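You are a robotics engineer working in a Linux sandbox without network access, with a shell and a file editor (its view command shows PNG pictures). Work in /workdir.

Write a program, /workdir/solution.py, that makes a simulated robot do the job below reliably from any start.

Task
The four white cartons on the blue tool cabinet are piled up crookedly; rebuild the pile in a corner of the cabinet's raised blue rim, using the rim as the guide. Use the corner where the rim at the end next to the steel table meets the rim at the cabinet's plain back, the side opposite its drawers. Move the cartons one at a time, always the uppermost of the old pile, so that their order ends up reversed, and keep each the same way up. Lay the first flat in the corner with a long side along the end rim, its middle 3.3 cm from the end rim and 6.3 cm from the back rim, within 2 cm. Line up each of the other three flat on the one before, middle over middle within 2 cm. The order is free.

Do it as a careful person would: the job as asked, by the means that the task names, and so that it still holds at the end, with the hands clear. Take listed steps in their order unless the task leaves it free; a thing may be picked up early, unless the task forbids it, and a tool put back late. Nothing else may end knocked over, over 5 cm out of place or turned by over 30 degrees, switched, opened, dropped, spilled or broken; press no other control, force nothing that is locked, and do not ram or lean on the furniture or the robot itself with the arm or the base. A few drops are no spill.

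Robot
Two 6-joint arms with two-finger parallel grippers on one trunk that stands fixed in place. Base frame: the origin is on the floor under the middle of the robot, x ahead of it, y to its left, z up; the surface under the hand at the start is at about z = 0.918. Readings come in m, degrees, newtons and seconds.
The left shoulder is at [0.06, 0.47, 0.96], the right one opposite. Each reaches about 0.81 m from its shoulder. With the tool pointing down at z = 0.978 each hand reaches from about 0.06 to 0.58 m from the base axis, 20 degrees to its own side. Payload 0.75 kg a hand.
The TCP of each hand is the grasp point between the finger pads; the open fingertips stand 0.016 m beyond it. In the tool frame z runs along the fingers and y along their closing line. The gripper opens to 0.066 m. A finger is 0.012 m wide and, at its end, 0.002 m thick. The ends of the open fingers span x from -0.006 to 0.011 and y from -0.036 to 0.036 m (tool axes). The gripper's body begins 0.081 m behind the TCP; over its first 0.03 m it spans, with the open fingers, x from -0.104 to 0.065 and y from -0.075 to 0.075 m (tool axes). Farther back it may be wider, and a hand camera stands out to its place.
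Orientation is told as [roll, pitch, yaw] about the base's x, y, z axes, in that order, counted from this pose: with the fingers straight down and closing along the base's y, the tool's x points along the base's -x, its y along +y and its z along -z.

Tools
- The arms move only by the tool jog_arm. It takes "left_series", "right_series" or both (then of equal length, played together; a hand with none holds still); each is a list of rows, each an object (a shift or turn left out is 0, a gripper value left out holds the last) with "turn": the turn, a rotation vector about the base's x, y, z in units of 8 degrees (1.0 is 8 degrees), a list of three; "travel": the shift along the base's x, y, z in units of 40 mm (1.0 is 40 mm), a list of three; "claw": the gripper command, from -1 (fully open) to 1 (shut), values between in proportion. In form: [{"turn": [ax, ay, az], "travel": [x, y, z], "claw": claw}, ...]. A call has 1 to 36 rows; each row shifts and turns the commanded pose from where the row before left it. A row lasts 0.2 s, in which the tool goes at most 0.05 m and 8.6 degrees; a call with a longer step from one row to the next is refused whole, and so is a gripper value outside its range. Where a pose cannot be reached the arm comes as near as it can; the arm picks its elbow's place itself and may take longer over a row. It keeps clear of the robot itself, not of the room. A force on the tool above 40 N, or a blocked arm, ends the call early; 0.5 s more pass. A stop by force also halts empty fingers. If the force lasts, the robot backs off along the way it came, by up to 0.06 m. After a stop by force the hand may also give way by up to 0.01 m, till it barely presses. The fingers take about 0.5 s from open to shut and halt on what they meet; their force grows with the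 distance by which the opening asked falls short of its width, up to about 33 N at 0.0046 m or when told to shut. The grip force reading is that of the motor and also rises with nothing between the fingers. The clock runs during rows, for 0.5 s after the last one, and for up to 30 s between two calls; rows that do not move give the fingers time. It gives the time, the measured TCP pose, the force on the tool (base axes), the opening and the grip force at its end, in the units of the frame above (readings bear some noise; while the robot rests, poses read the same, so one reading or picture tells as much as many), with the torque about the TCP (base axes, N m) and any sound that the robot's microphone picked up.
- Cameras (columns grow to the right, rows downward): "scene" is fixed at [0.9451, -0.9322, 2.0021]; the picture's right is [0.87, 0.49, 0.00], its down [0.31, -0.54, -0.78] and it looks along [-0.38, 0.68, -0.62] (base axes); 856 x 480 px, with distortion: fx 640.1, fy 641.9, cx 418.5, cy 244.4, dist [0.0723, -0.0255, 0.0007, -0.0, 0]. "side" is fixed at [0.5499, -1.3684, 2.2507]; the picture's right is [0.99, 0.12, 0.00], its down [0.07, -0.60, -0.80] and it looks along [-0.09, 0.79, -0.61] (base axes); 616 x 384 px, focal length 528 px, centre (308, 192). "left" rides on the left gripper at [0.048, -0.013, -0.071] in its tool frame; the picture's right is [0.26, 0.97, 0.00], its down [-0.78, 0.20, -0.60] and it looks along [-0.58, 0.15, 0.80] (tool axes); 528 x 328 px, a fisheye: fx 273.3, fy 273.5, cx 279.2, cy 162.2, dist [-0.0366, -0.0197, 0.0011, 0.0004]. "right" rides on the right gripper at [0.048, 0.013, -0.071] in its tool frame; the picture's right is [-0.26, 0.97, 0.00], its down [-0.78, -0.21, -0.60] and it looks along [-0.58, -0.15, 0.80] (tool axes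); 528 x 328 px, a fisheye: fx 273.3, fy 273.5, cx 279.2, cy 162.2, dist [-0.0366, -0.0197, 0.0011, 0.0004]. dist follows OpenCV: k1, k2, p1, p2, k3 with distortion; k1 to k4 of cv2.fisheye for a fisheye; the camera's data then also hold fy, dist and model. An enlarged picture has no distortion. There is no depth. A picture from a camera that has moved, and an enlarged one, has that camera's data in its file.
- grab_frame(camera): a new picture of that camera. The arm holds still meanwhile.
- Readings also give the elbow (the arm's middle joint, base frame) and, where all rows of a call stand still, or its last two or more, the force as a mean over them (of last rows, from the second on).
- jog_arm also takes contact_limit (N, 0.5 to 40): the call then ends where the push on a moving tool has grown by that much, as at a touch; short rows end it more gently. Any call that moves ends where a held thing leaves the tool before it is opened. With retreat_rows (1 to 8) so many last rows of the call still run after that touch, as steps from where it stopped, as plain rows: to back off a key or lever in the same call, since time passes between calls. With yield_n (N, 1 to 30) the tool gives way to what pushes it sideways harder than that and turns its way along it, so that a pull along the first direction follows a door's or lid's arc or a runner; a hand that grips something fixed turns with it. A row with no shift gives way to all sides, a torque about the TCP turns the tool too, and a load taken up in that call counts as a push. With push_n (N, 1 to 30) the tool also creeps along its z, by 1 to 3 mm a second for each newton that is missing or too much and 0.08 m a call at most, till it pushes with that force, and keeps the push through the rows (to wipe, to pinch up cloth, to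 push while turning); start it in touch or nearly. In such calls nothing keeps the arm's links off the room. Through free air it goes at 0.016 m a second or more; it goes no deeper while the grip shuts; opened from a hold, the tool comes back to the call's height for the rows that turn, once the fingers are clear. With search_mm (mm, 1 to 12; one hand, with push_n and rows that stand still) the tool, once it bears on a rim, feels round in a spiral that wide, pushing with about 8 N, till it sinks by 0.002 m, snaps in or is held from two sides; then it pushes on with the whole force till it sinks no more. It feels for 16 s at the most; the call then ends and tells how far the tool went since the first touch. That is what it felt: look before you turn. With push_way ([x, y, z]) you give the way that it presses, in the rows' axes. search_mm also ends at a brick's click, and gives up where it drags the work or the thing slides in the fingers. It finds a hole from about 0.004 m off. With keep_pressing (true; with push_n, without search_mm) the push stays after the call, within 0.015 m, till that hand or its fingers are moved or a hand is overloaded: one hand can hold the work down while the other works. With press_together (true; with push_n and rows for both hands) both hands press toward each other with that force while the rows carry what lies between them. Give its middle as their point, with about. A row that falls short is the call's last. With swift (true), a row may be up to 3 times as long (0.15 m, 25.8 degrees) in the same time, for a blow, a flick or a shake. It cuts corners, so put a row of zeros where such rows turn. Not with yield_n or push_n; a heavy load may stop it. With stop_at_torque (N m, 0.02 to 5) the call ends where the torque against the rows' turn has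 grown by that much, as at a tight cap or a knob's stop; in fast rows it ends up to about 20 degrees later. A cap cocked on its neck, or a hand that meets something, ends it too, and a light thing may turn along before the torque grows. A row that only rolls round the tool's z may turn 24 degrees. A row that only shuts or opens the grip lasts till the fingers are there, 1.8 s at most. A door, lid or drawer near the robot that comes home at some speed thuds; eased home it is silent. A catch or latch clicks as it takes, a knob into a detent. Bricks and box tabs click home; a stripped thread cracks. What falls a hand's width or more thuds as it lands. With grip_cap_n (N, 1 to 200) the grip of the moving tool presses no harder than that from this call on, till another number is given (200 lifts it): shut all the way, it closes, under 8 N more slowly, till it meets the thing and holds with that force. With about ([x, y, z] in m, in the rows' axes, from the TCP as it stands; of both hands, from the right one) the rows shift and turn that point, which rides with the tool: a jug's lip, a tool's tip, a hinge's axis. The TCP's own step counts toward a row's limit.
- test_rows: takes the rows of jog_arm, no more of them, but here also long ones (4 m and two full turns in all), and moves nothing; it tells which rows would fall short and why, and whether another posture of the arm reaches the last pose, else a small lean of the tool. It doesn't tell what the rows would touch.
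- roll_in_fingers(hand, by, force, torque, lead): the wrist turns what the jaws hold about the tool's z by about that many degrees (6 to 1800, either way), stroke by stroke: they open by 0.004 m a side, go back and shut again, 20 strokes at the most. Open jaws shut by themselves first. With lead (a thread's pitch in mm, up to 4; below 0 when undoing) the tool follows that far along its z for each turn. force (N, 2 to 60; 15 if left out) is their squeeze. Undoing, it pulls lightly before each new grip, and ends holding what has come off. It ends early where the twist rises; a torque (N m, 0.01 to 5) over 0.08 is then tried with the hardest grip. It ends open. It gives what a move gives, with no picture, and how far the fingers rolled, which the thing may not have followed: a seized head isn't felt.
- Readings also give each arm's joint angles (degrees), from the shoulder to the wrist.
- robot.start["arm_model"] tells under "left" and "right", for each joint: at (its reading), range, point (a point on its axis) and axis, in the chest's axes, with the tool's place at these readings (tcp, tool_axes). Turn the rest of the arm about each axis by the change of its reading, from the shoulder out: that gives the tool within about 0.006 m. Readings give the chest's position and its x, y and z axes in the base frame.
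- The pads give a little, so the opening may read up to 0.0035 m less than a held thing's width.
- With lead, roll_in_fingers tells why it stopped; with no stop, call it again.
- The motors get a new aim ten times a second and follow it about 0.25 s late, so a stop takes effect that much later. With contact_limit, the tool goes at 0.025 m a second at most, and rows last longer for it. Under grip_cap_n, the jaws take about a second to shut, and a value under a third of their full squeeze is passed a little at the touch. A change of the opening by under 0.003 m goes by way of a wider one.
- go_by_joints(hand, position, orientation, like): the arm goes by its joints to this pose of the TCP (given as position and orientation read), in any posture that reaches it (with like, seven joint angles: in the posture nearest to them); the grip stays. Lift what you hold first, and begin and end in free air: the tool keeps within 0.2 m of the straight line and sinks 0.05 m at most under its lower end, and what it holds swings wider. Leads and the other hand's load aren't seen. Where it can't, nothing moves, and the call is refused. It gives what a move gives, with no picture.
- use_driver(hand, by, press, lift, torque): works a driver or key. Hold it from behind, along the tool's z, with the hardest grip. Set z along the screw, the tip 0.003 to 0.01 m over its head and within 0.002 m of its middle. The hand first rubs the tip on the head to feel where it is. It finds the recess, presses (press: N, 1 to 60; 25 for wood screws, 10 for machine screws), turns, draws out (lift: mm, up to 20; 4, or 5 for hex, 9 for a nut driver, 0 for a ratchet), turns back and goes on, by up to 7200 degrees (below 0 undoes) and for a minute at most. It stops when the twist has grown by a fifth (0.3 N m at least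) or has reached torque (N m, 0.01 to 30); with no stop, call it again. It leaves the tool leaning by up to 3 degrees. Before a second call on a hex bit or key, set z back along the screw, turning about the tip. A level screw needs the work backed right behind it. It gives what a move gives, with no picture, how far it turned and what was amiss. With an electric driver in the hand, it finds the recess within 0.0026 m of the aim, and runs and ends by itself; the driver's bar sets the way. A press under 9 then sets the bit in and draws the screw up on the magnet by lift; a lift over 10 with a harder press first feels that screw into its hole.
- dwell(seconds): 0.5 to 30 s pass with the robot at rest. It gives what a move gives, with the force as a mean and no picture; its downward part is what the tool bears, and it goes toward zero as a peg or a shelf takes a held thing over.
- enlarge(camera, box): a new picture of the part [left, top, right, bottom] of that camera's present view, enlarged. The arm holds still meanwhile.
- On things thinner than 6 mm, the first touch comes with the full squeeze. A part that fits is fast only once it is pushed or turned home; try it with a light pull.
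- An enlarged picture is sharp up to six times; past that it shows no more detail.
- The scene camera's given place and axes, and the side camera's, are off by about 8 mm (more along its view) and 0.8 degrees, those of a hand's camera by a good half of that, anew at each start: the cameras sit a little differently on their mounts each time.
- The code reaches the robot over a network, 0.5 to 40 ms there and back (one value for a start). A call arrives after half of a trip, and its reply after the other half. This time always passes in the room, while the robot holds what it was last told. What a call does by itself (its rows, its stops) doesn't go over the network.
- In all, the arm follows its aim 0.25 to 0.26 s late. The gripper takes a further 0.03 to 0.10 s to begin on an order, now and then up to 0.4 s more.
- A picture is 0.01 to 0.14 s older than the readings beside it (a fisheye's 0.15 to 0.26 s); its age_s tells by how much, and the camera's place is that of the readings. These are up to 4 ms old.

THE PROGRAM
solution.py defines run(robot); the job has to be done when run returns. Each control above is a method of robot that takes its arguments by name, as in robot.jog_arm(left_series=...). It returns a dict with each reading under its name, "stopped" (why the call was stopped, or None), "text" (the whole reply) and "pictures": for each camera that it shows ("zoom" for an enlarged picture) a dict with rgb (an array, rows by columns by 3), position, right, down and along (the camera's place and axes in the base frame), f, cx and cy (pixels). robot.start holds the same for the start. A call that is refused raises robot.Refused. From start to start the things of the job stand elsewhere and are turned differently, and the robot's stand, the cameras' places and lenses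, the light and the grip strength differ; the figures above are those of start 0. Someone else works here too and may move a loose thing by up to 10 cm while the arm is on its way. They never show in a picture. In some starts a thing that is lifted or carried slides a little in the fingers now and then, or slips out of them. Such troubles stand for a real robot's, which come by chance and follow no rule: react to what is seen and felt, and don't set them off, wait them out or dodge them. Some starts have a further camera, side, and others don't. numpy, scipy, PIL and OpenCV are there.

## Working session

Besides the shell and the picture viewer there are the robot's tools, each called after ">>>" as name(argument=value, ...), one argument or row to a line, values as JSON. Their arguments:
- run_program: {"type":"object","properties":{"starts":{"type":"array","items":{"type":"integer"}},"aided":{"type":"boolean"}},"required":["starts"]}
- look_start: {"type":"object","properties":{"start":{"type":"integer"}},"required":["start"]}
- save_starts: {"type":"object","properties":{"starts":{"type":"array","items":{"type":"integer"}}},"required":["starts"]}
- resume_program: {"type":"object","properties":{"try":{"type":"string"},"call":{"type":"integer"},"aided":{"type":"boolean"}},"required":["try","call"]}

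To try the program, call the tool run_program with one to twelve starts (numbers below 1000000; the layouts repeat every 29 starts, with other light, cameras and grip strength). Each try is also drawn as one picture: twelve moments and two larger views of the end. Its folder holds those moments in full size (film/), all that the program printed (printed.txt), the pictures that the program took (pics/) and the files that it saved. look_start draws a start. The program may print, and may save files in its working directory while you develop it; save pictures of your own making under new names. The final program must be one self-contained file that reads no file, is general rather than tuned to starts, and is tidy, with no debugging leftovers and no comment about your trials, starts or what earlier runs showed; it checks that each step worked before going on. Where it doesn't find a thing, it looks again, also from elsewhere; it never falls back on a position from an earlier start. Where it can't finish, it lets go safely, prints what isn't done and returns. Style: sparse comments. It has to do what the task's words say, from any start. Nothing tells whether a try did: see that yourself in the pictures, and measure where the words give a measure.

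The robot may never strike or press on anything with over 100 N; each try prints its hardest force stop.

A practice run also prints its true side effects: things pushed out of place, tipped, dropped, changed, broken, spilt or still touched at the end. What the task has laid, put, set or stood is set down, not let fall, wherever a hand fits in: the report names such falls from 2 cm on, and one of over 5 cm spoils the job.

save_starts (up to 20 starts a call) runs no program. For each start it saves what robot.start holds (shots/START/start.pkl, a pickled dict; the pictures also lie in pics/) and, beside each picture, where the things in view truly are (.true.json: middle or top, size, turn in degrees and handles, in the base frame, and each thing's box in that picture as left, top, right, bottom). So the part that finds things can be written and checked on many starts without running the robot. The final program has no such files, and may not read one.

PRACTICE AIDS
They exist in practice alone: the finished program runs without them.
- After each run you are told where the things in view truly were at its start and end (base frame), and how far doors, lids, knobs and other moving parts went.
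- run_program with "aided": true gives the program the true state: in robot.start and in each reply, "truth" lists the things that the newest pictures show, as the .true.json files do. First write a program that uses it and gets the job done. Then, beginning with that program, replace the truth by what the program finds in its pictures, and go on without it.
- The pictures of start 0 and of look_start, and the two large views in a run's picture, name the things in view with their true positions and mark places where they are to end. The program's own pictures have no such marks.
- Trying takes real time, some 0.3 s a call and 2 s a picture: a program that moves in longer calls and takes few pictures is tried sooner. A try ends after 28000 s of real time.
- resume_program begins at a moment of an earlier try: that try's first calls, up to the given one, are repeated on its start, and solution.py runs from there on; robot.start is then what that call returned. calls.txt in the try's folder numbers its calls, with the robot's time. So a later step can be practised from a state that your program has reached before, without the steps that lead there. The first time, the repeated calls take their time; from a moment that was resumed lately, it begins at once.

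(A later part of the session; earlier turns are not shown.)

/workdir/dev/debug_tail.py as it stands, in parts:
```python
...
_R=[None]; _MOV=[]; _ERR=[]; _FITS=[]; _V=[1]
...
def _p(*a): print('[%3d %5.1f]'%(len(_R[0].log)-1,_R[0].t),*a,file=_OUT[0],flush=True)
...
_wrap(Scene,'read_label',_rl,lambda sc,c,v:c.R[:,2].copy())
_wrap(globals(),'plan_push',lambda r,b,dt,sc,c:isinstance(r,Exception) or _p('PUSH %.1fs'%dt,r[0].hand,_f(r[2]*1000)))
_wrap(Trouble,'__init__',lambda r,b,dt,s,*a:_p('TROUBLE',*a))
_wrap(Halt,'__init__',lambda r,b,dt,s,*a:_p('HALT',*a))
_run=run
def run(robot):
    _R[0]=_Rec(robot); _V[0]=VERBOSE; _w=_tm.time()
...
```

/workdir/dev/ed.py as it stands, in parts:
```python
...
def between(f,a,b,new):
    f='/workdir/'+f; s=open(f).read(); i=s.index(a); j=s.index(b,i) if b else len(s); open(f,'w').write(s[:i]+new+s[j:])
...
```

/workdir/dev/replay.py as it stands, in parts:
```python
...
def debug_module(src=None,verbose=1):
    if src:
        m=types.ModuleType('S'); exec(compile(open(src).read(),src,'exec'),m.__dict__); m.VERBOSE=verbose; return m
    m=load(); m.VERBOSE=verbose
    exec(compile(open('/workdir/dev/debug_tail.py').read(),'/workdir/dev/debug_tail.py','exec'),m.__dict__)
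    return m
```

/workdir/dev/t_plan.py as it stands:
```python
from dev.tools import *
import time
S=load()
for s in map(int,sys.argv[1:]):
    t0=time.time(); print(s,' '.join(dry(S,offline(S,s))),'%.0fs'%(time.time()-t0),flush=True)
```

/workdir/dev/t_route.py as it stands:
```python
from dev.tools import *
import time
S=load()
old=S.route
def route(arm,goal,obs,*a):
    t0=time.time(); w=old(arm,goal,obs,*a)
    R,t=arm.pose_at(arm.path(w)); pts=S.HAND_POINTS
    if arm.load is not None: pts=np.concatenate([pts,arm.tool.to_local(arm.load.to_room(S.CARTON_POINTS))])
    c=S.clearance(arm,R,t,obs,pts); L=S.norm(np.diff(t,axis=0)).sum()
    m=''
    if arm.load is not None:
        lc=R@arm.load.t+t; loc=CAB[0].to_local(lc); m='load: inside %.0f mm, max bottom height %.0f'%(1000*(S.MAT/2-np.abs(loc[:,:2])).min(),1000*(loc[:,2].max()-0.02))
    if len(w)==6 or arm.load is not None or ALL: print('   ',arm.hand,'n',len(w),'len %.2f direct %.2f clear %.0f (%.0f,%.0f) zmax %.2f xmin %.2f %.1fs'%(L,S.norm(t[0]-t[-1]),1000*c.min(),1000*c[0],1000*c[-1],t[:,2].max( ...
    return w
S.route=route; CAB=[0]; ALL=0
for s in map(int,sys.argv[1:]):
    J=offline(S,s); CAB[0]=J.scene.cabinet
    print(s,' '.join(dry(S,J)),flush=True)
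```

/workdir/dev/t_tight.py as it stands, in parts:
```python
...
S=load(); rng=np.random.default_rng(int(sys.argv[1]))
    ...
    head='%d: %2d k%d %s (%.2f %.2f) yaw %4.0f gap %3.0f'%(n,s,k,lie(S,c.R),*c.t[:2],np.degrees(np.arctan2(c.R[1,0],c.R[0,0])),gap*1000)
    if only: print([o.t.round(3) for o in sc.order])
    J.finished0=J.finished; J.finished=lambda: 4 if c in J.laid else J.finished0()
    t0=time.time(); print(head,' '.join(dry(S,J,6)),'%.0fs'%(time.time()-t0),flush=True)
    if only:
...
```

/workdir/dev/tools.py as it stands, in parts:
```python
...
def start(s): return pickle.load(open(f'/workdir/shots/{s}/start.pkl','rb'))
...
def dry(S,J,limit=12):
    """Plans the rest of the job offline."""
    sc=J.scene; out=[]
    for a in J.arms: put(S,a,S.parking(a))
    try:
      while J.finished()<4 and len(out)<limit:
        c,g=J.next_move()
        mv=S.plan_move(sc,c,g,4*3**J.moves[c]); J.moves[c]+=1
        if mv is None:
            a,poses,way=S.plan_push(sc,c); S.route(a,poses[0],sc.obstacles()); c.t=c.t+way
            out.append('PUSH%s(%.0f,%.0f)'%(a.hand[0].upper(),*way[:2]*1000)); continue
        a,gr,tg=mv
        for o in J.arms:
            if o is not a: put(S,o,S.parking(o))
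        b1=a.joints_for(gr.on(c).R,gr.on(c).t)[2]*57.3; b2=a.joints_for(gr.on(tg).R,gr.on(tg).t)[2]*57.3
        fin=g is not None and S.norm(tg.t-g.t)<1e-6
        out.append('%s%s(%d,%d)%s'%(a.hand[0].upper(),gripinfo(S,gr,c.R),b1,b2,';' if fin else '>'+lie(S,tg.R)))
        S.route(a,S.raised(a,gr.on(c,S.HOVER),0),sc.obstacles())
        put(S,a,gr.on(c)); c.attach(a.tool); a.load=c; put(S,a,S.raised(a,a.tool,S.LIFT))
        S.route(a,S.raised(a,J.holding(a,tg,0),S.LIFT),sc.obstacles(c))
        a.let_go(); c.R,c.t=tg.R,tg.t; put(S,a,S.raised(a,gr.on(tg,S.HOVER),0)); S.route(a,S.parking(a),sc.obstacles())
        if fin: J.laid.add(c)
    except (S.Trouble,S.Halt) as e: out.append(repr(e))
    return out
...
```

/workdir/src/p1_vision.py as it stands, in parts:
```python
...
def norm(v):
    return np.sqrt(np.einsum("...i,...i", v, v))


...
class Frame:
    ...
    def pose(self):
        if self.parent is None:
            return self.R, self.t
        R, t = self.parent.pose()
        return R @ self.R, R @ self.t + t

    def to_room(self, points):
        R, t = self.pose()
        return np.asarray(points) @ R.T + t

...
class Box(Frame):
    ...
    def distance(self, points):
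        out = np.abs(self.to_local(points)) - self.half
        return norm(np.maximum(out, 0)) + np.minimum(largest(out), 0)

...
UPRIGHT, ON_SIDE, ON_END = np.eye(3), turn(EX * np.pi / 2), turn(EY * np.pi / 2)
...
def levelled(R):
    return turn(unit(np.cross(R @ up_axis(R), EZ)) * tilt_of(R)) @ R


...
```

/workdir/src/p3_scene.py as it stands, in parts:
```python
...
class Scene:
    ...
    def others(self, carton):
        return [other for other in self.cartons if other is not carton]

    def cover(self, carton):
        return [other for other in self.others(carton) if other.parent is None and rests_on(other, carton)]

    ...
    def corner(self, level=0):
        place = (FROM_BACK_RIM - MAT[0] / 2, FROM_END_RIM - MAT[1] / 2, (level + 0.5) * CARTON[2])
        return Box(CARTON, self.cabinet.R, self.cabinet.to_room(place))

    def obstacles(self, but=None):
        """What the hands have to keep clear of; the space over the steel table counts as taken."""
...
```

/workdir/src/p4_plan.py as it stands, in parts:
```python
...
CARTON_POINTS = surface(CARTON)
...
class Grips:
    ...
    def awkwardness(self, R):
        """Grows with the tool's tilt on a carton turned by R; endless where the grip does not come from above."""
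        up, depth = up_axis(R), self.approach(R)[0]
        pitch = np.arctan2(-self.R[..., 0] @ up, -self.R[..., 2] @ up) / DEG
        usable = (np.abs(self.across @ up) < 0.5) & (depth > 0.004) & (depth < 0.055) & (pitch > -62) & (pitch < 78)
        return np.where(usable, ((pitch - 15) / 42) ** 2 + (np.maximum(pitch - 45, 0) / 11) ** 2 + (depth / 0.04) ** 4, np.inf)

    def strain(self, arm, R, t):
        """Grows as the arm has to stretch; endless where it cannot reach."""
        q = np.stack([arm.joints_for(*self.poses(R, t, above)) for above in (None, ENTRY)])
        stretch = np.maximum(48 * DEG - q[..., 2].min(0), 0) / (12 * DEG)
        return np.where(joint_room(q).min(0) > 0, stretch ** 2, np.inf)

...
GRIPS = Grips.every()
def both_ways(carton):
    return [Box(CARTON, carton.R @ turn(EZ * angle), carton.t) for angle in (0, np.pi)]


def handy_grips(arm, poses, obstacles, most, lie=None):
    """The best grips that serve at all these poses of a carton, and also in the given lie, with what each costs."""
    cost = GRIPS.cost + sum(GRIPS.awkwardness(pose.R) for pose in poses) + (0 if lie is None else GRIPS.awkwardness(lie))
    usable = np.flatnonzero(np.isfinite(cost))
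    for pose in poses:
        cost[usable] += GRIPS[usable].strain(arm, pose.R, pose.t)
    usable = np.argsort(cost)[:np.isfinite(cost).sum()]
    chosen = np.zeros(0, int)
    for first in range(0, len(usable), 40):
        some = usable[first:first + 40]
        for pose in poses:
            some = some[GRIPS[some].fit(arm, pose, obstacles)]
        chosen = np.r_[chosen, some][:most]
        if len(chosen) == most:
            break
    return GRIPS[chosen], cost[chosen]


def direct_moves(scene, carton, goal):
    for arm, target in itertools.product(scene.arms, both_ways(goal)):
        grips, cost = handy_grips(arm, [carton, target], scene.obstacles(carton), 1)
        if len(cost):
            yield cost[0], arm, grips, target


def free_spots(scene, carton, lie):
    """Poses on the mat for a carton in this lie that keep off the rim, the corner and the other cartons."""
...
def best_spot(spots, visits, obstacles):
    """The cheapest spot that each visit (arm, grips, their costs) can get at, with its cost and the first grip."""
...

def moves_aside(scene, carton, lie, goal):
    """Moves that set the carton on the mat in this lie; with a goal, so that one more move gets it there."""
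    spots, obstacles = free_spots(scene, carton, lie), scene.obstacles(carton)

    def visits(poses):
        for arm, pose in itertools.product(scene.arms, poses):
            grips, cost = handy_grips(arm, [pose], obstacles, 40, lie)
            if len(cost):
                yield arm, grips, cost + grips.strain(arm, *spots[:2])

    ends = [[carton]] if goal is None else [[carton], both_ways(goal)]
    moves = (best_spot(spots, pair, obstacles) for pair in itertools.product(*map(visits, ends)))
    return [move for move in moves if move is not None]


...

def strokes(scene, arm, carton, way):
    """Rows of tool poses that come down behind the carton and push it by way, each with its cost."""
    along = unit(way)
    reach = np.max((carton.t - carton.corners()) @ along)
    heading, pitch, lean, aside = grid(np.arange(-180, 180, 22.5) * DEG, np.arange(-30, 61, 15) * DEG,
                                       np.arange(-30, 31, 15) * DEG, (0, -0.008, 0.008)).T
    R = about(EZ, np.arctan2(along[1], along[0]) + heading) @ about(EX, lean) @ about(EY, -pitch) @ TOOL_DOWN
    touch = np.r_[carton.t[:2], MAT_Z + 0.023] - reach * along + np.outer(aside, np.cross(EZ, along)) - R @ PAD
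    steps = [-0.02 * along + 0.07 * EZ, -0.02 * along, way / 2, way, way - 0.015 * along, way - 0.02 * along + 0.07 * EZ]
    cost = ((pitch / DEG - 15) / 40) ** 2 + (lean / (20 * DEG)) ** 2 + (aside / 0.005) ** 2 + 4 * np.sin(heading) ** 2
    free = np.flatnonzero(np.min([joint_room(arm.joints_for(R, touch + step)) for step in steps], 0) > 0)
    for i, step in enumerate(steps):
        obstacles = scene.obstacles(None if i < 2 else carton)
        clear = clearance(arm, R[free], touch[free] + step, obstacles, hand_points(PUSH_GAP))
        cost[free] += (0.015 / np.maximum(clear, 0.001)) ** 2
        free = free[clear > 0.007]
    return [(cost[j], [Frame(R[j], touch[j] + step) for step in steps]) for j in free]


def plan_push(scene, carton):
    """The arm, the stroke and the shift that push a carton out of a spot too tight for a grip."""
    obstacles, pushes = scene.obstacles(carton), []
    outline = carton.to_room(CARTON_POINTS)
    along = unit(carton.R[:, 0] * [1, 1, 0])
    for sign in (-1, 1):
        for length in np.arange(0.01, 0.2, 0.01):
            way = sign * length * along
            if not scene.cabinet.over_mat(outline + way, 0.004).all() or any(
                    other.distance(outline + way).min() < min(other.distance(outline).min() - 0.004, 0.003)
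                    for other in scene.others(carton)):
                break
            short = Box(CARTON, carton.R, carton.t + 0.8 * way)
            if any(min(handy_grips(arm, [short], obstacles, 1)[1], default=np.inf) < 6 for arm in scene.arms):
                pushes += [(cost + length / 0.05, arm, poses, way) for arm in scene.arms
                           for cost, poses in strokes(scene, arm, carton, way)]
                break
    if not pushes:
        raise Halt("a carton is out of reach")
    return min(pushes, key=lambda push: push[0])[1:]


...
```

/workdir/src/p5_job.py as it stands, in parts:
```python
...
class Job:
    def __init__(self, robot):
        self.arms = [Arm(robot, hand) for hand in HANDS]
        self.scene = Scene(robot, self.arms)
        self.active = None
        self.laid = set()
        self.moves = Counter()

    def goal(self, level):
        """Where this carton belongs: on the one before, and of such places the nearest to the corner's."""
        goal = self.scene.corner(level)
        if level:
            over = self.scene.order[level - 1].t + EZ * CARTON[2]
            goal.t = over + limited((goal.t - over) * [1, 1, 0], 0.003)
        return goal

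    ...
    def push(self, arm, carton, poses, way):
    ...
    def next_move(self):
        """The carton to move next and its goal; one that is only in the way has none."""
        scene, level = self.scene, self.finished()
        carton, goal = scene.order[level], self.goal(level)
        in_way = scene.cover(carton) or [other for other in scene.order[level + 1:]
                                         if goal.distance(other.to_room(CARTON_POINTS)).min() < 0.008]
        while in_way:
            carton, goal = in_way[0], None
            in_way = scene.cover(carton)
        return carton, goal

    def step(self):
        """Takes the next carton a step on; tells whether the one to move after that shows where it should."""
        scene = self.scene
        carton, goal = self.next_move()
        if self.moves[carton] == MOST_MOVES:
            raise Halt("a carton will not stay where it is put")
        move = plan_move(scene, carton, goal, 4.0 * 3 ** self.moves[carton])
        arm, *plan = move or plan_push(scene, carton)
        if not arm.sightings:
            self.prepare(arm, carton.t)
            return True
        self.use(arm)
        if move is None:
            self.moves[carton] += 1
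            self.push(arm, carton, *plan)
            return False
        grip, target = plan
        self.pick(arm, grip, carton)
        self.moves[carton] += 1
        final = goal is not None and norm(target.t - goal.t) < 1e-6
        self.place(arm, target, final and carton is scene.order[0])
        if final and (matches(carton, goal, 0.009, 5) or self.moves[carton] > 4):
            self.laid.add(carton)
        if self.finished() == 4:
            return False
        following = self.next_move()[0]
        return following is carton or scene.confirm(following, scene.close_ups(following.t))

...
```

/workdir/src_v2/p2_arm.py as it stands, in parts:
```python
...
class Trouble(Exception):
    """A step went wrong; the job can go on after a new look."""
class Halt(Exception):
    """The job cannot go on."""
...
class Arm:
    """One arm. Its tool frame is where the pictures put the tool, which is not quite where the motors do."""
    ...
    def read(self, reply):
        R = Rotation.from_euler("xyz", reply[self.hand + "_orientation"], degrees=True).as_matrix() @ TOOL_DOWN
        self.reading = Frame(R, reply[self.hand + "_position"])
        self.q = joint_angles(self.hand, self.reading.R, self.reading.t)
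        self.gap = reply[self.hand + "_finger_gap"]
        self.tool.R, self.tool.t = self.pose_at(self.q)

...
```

```bash
cd /workdir; cat > /tmp/e.py <<'E'
from dev.ed import *
sub(P,'''def handy_grips(arm, poses, obstacles, most, lie=None):
    """The best grips that serve at all these poses of a carton, and also in the given lie, with what each costs."""
    cost = GRIPS.cost + sum(GRIPS.awkwardness(pose.R) for pose in poses) + (0 if lie is None else GRIPS.awkwardness(lie))''','''def handy_grips(arm, poses, obstacles, most, lies=()):
    """The best grips that serve at all these poses of a carton, and also in these lies, with what each costs."""
    cost = GRIPS.cost + sum(GRIPS.awkwardness(R) for R in (*lies, *(pose.R for pose in poses)))''')
between(P,'def moves_aside(','def strokes(','''def moves_aside(scene, carton, lie, onward):
    """Moves that set the carton on the mat in this lie, such that one more move gets it to one of onward (poses, lies)."""
    (R, t, spot_cost), obstacles = free_spots(scene, carton, lie), scene.obstacles(carton)
    if not onward:
        spot_cost = spot_cost + (norm(t - scene.corner().t) / 0.2) ** 2 + 9 * (norm(t - carton.t) < 0.06)

    def visits(ends):
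        for arm, (poses, lies) in itertools.product(scene.arms, ends):
            grips, cost = handy_grips(arm, poses, obstacles, 40, (lie, *lies))
            if len(cost):
                yield arm, grips, cost + grips.strain(arm, R, t)

    legs = [visits(ends) for ends in ([([carton], [])], onward) if ends]
    moves = (best_spot((R, t, spot_cost), pair, obstacles) for pair in itertools.product(*legs))
    return [move for move in moves if move is not None]


def plan_move(scene, carton, goal, detour):
    """The arm, the grip and the carton's next pose on its way to the goal, or just out of the way.

    A carton that has turned over is first stood on end, from where it can be laid the right way up.
    """
    moves, to_goal = [], []
    if goal is not None:
        moves, to_goal = list(direct_moves(scene, carton, goal)), [([pose], []) for pose in both_ways(goal)]
    if min((move[0] for move in moves), default=np.inf) > detour:
        moves += [(cost + detour, *rest) for cost, *rest in moves_aside(scene, carton, UPRIGHT, to_goal)]
    standing, as_it_is = [ON_END, ON_END.T], [levelled(carton.R)]
    for lies, onward in ((standing, to_goal), ([UPRIGHT], []), (standing, []),
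                         (as_it_is, [([], [lie]) for lie in standing]), (as_it_is, [])):
        moves = moves or [move for lie in lies for move in moves_aside(scene, carton, lie, onward)]
    return min(moves, key=lambda move: move[0])[1:] if moves else None


''')
sub(P,"other.distance(outline + way).min() < min(other.distance(outline).min() - 0.004, 0.003)","other.distance(outline + way).min() < min(other.distance(outline).min(), 0.002) - 0.004")
sub(P,'''    if not pushes:
        raise Halt("a carton is out of reach")
    return min(pushes, key=lambda push: push[0])[1:]''','''    return min(pushes, key=lambda push: push[0])[1:] if pushes else None''')
sub(J,'''        self.moves = Counter()
''','''        self.moves = Counter()
        self.to_clear = []
''')
sub(J,'''        carton, goal = scene.order[level], self.goal(level)
        in_way = scene.cover(carton) or [other for other in scene.order[level + 1:]
                                         if goal.distance(other.to_room(CARTON_POINTS)).min() < 0.008]
''','''        carton, goal = scene.order[level], self.goal(level)
        in_way = self.to_clear or scene.cover(carton) or [other for other in scene.order[level + 1:]
                                                          if goal.distance(other.to_room(CARTON_POINTS)).min() < 0.008]
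''')
sub(J,'''    def step(self):''','''    def make_room(self, carton):
        """Has the nearest neighbour of a carton that no hand can get at set aside, and then that carton."""
        gaps = {other: other.distance(carton.to_room(CARTON_POINTS)).min() for other in self.scene.others(carton)
                if other not in self.to_clear and not self.scene.cover(other)}
        if min(gaps.values(), default=np.inf) > 0.15:
            raise Halt("a carton is out of reach")
        self.to_clear = [min(gaps, key=gaps.get)] + (self.to_clear or [carton])

    def step(self):''')
sub(J,'''        arm, *plan = move or plan_push(scene, carton)
        if not arm.sightings:''','''        arm, *plan = move or plan_push(scene, carton) or [None]
        if arm is None:
            self.make_room(carton)
            return True
        if not arm.sightings:''')
sub(J,'''        if final and (matches''','''        self.to_clear = [other for other in self.to_clear if other is not carton]
        if final and (matches''')
sub('dev/tools.py','''            a,poses,way=S.plan_push(sc,c); S.route''','''            pp=S.plan_push(sc,c)
            if pp is None: J.make_room(c); out.append('ROOM'); continue
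            a,poses,way=pp; S.route''')
sub('dev/tools.py',"        if fin: J.laid.add(c)","        J.laid.discard(c); J.to_clear=[o for o in J.to_clear if o is not c]\n        if fin: J.laid.add(c)")
sub('dev/debug_tail.py',"isinstance(r,Exception) or _p('PUSH","r is None or isinstance(r,Exception) or _p('PUSH")
sub('dev/t_tight.py',"dry(S,J,6)","dry(S,J,10)")
s=open('/workdir/dev/t_tight.py').read(); open('/workdir/dev/t_tight.py','w').write(s[:s.rindex('    if only:')])
E
./py /tmp/e.py
(timeout 550 ./py dev/t_tight.py 1 20 1 8 16 17 > /tmp/t1.txt 2>&1 ; timeout 400 ./py dev/t_tight.py 3 25 >> /tmp/t1.txt 2>&1 &  timeout 550 ./py dev/t_tight.py 2 20 19 > /tmp/t2.txt 2>&1; timeout 400 ./py dev/t_tight.py 4 25 >> /tmp/t2.txt 2>&1; wait); cat /tmp/t1.txt /tmp/t2.txt | sed 's/array//g' | grep -v '^\[' | grep "ROOM\|Halt\|Trouble\|PUSH\|Error\|^17"; cat /tmp/t1.txt /tmp/t2.txt | grep -c yaw
```

```text
1:  9 k3 U (0.42 0.00) yaw   -4 gap   9 ROOM R45/0/0/21(75,31)>U ROOM L50/10/0/21(36,93)>U PUSHL(60,-4) L40/-20/0/15(40,46)>U L50/10/0/21(93,36); R45/10/0/21(37,76); L55/10/-5/21(74,37); 22s
8:  1 k3 U (0.45 0.01) yaw   -5 gap  14 ROOM R45/0/0/21(75,31)>U ROOM L50/10/0/21(36,93)>U L-15/-30/5/15(48,99)>U L50/10/0/21(93,36); R45/10/0/21(37,76); L55/10/-5/21(123,37); 15s
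16: 28 k0 D (0.48 -0.00) yaw  -19 gap   4 ROOM L40/0/0/21(48,94)>U ROOM L25/0/0/21(54,100)>U L30/-10/5/15(32,49)>D L45/20/0/21(79,121)>E L-35/20/-5/41(67,32); 13s
17: 26 k3 S (0.46 -0.09) yaw   12 gap  14 R20/-10/-5/21(54,44)>S R55/20/0/21(76,54)>E R-45/20/0/41(59,99); 4s
1:  6 k1 U (0.40 0.00) yaw   -9 gap   2 PUSHR(158,-24) L45/0/-5/15(33,39); 8s
7: 13 k2 S (0.40 -0.01) yaw   -3 gap   9 PUSHL(40,-2) L25/-10/-5/15(36,95)>S L45/20/0/21(113,98)>E R-45/20/0/41(53,82); 11s
8: 19 k2 S (0.37 -0.05) yaw   -0 gap  14 PUSHL(40,-0) PUSHL(10,-0) R25/-30/0/15(52,29)>S R30/20/0/21(60,56)>E L-25/20/-5/41(98,29); 17s
10:  1 k3 S (0.46 -0.01) yaw    3 gap   3 ROOM R40/-10/0/21(71,28)>U PUSHL(130,6) R40/20/5/15(21,23)>E R45/10/0/21(48,76); L-35/20/0/41(50,52)>E R-50/20/0/41(46,69); 18s
11: 24 k1 D (0.36 0.00) yaw    3 gap   5 PUSHL(30,2) L-15/30/5/21(42,60)>D L45/20/0/21(80,113)>E L-40/20/0/41(67,43); 12s
16:  8 k1 D (0.37 -0.05) yaw   -7 gap   3 PUSHR(60,-7) PUSHR(10,-1) R-15/20/-5/21(52,26)>D R30/20/0/21(59,46)>E L-30/20/-5/41(80,31); 17s
17: 21 k2 D (0.42 0.06) yaw    3 gap  12 L-10/20/0/21(45,91)>D L45/20/0/21(119,110)>E L-40/20/0/41(65,59); 5s
20: 10 k3 D (0.38 -0.05) yaw    6 gap   5 PUSHL(70,8) R15/-10/0/15(36,40)>D L45/20/0/21(66,59)>E R-45/20/0/41(66,89); 12s
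22: 20 k3 S (0.47 -0.02) yaw   -4 gap  10 PUSHL(50,-4) L40/0/-5/15(31,65)>S L45/20/0/21(69,111)>E L-35/20/-5/41(59,44); 13s
19:  9 k3 D (0.47 0.00) yaw    5 gap   7 ROOM R45/0/0/21(75,34)>U PUSHL(100,8) L40/10/-5/21(27,42)>E R45/10/0/21(38,76); L-40/30/0/31(36,51)>E R-50/20/0/41(46,69); 17s
1: 16 k1 U (0.40 0.00) yaw    7 gap   1 ROOM PUSHR(70,0) PUSHR(10,0) PUSHR(10,0) R-15/-10/-5/15(51,55)>E L30/0/0/21(46,57)>U L-40/20/0/41(64,41); L50/10/0/21(82,36); 18s
3: 28 k3 S (0.36 -0.06) yaw    6 gap   4 PUSHL(109,11) R25/-10/-5/21(38,51)>S L45/20/0/21(75,83)>E R-45/20/0/41(58,89); 12s
8:  1 k0 U (0.53 0.08) yaw  -18 gap   4 ROOM L30/0/0/21(51,86)>U ROOM L20/0/0/21(52,98)>U L30/-10/5/15(47,44)>U L45/10/0/15(72,36); 10s
10:  8 k0 S (0.42 -0.04) yaw   -4 gap  10 PUSHR(130,-10) R30/10/5/21(35,50)>E L-20/30/-5/31(59,38); 13s
13:  5 k3 D (0.47 -0.01) yaw  -11 gap   8 PUSHL(59,-12) L40/-10/-5/21(31,49)>D L45/20/0/21(59,68)>E R-45/20/0/41(48,77); 13s
17: 24 k3 S (0.35 -0.00) yaw    8 gap   8 PUSHL(139,19) L30/10/0/15(27,121)>E L-35/20/-5/41(59,44); 11s
55
```

```bash
cd /workdir; cat > /tmp/e.py <<'E'
from dev.ed import *
sub(P,'''            if any(min(handy_grips(arm, [short], obstacles, 1)[1], default=np.inf) < 6 for arm in scene.arms):''','''            if length > 0.035 and any((handy_grips(arm, [short], obstacles, 1)[1] < 6).any() for arm in scene.arms):''')
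sub('dev/debug_tail.py','_run=run\n','''_DROPPED=set(); _RNG=[None]
if VERBOSE>=3:
    _jog=Arm.jog
    def _dropjog(s,rows):
        import sys
        names=[]; f=sys._getframe()
        while f: names.append(f.f_code.co_name); f=f.f_back
        if _RNG[0] is None: _RNG[0]=np.random.default_rng(int(abs(_R[0].start['pictures']['scene']['position'][0])*1e6)+VERBOSE)
        if s.load is not None and 'travel' in names and s.load not in _DROPPED and len(rows)>6:
            _DROPPED.add(s.load)
            if _RNG[0].uniform()<0.75:
                i=int(_RNG[0].integers(1,len(rows)-4)); rows=rows[:i]+[dict(r,claw=-1.0) for r in rows[i:i+2]]+[{'claw':-1.0}]*2+[{'claw':1.0}]*4
                _p('FORCED DROP at row',i)
                try: _jog(s,rows)
                finally: s.aim=s.reading
                raise Trouble('forced')
        _jog(s,rows)
    Arm.jog=_dropjog
_run=run
''')
E
./py /tmp/e.py; (timeout 500 ./py dev/t_route.py 0 4 5 9 13 > /tmp/t1.txt & timeout 500 ./py dev/t_plan.py 1 2 3 6 7 8 10 11 12 14 15 16 17 18 19 20 21 22 23 24 25 26 27 28 > /tmp/t2.txt; wait); cat /tmp/t1.txt /tmp/t2.txt; ./build 3
```

```text
    left n 2 len 0.38 direct 0.37 clear 21 (30,21) zmax 1.08 xmin 0.34 0.0s load: inside 33 mm, max bottom height 150
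    left n 1 len 0.36 direct 0.35 clear 26 (30,30) zmax 1.03 xmin 0.34 0.0s load: inside 33 mm, max bottom height 110
    left n 2 len 0.36 direct 0.35 clear 30 (30,30) zmax 1.04 xmin 0.34 0.0s load: inside 33 mm, max bottom height 112
    left n 2 len 0.39 direct 0.37 clear 30 (30,30) zmax 1.08 xmin 0.33 0.0s load: inside 33 mm, max bottom height 152
0 L25/0/0/15(77,51); L30/0/0/21(87,50); L35/0/0/21(100,47); L45/0/0/21(110,48);
    left n 2 len 0.29 direct 0.25 clear 28 (30,30) zmax 1.09 xmin 0.47 0.1s load: inside 86 mm, max bottom height 165
    right n 2 len 0.17 direct 0.16 clear 21 (30,21) zmax 0.98 xmin 0.44 0.1s load: inside 33 mm, max bottom height 45
    left n 3 len 0.41 direct 0.20 clear 30 (30,30) zmax 1.09 xmin 0.45 0.2s load: inside 67 mm, max bottom height 170
    right n 2 len 0.21 direct 0.20 clear 29 (30,30) zmax 1.01 xmin 0.44 0.1s load: inside 33 mm, max bottom height 85
    left n 2 len 0.21 direct 0.20 clear 26 (30,30) zmax 1.01 xmin 0.46 0.1s load: inside 86 mm, max bottom height 85
    right n 3 len 0.33 direct 0.21 clear 30 (30,30) zmax 1.06 xmin 0.43 0.2s load: inside 33 mm, max bottom height 140
    left n 2 len 0.17 direct 0.17 clear 27 (30,30) zmax 0.97 xmin 0.47 0.1s load: inside 86 mm, max bottom height 45
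    right n 2 len 0.28 direct 0.25 clear 30 (30,30) zmax 1.09 xmin 0.43 0.1s load: inside 33 mm, max bottom height 165
4 L35/0/0/21(46,48)>U R30/0/0/15(44,88); L40/0/0/21(51,49)>U R35/0/0/21(49,88); L30/0/0/21(55,52)>U R40/0/0/21(46,87); L25/0/0/21(50,47)>U R40/0/0/21(45,82);
    right n 3 len 0.36 direct 0.20 clear 20 (30,20) zmax 1.09 xmin 0.28 0.3s load: inside 13 mm, max bottom height 164
    right n 3 len 0.19 direct 0.15 clear 25 (30,26) zmax 1.03 xmin 0.34 0.1s load: inside 33 mm, max bottom height 110
    right n 3 len 0.20 direct 0.16 clear 25 (26,30) zmax 1.04 xmin 0.34 0.1s load: inside 33 mm, max bottom height 119
    right n 6 len 0.47 direct 0.19 clear 14 (14,30) zmax 1.15 xmin 0.36 2.2s load: inside 33 mm, max bottom height 219
5 R50/0/0/15(44,89); R35/0/0/21(51,79); R35/0/5/21(39,79); R20/-20/5/21(35,60);
    left n 2 len 0.27 direct 0.23 clear 21 (30,21) zmax 1.08 xmin 0.38 0.0s load: inside 33 mm, max bottom height 150
    left n 2 len 0.21 direct 0.20 clear 26 (30,30) zmax 1.05 xmin 0.38 0.0s load: inside 33 mm, max bottom height 125
    left n 2 len 0.22 direct 0.21 clear 30 (30,30) zmax 1.05 xmin 0.38 0.0s load: inside 33 mm, max bottom height 125
    left n 3 len 0.22 direct 0.10 clear 21 (21,22) zmax 1.01 xmin 0.44 0.1s load: inside 121 mm, max bottom height 90
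    right n 2 len 0.25 direct 0.21 clear 16 (16,30) zmax 1.09 xmin 0.38 0.0s load: inside 33 mm, max bottom height 165
9 L50/0/0/15(47,38); L50/0/-5/21(44,44); L50/0/-5/21(69,38); L35/0/0/21(44,55)>U R40/0/0/21(34,66);
    left n 2 len 0.29 direct 0.27 clear 21 (30,21) zmax 1.08 xmin 0.33 0.0s load: inside 33 mm, max bottom height 150
    left n 2 len 0.25 direct 0.24 clear 30 (30,30) zmax 1.05 xmin 0.33 0.0s load: inside 33 mm, max bottom height 125
    left n 2 len 0.26 direct 0.25 clear 30 (30,30) zmax 1.05 xmin 0.33 0.0s load: inside 33 mm, max bottom height 125
    left n 1 len 0.09 direct 0.09 clear 28 (30,30) zmax 0.96 xmin 0.40 0.0s load: inside 121 mm, max bottom height 30
    right n 2 len 0.25 direct 0.21 clear 16 (16,30) zmax 1.09 xmin 0.33 0.1s load: inside 33 mm, max bottom height 165
13 L45/0/0/15(70,42); L45/0/0/21(65,38); L50/0/0/21(89,35); L15/0/0/21(55,60)>U R40/0/0/21(46,72);
1 L45/10/0/15(70,36); L50/10/0/21(69,36); L50/0/-5/21(88,38); L20/0/0/21(55,72)>U R45/0/0/21(43,70); 2s
2 L45/10/-5/15(68,36); L50/10/-5/21(65,36); L55/10/-5/21(91,35); L20/0/0/21(50,52)>U R45/10/0/21(38,65); 4s
3 R35/0/0/15(52,94); R20/0/0/21(52,83); R25/0/0/21(49,80); R10/0/0/15(46,62); 2s
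6 L45/10/0/15(79,36); R50/10/0/21(41,83); L50/0/-5/21(100,38); R45/10/5/21(35,76); 2s
7 L35/0/0/15(45,73); L35/0/0/21(47,70); L25/0/0/21(47,58); L25/0/0/21(51,50); 0s
8 R50/0/5/15(36,105); R40/0/0/21(49,94); R50/0/5/21(30,99); R40/0/0/21(46,84); 4s
10 R50/10/5/15(36,106); R40/0/0/21(43,94); L40/0/0/21(49,58)>U R40/0/0/21(46,89); R45/0/0/21(46,87); 4s
11 L40/0/0/15(48,60); L45/0/0/21(46,59); L35/0/0/21(62,47); L30/-20/-5/21(54,39); 2s
12 L40/0/0/15(50,75); L40/0/0/21(50,72); L30/0/0/21(53,61); L25/0/0/21(48,50); 0s
14 L25/0/0/15(80,51); L30/0/0/21(90,50); L35/0/0/21(102,47); L45/0/0/21(113,48); 1s
15 L20/0/0/15(50,89); L15/0/0/21(53,82); L15/0/0/21(59,77); L15/0/0/21(64,70); 1s
16 L50/10/0/15(45,40); R50/20/0/21(31,84); L50/0/-5/21(66,38); L40/0/0/21(45,56)>U R40/0/0/21(34,66); 4s
17 L35/0/0/15(49,73); L35/0/0/21(47,70); L20/0/0/21(49,54); L20/-20/0/21(44,41); 1s
18 R55/10/5/15(37,118); R45/0/0/21(45,107); L45/0/0/21(44,72)>U R15/0/0/21(57,65); R45/0/0/21(41,97); 2s
19 R50/10/5/15(34,106); R40/0/0/21(46,94); R55/0/5/21(29,101); R40/0/0/21(43,84); 4s
20 R45/10/0/15(42,88); R35/0/0/21(52,79); R35/0/5/21(40,79); R20/-20/5/21(36,60); 4s
21 L35/0/0/15(51,57); L35/0/0/21(51,53); L35/0/0/21(68,47); L45/0/0/21(76,48); 0s
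22 L35/0/0/15(52,57); L35/0/0/21(50,53); L35/0/0/21(70,47); L45/0/0/21(75,48); 1s
23 L45/0/0/15(48,57); L45/0/0/21(43,53); L45/0/0/21(65,48); L45/0/0/21(62,41); 0s
24 L45/0/0/15(80,42); L45/0/0/21(77,38); L50/0/0/21(98,35); L15/0/0/21(67,60)>U R40/0/0/21(46,72); 2s
25 L30/0/0/21(54,56)>U R30/0/0/15(47,92); L25/0/0/21(50,52)>U R30/0/0/21(48,88); L25/0/0/21(65,52)>U R30/0/0/21(48,84); L25/0/0/21(65,52)>U R30/0/0/21(48,78); 6s
26 R65/20/5/15(21,121); R50/20/0/21(34,110); L50/20/0/21(31,49)>U R20/0/0/21(49,87); R50/20/5/21(33,105); 3s
27 R55/20/5/15(29,104); R45/10/0/21(40,92); L45/0/0/21(42,81)>U R40/0/0/21(42,84); R50/10/0/21(40,86); 4s
28 L35/0/0/21(48,90)>U R20/0/0/15(52,60); R55/10/0/21(32,101); L25/0/0/21(54,82)>U R20/0/0/21(53,77); L25/0/0/21(54,52)>U R30/0/0/21(48,78); 8s
1766 solution.py
```

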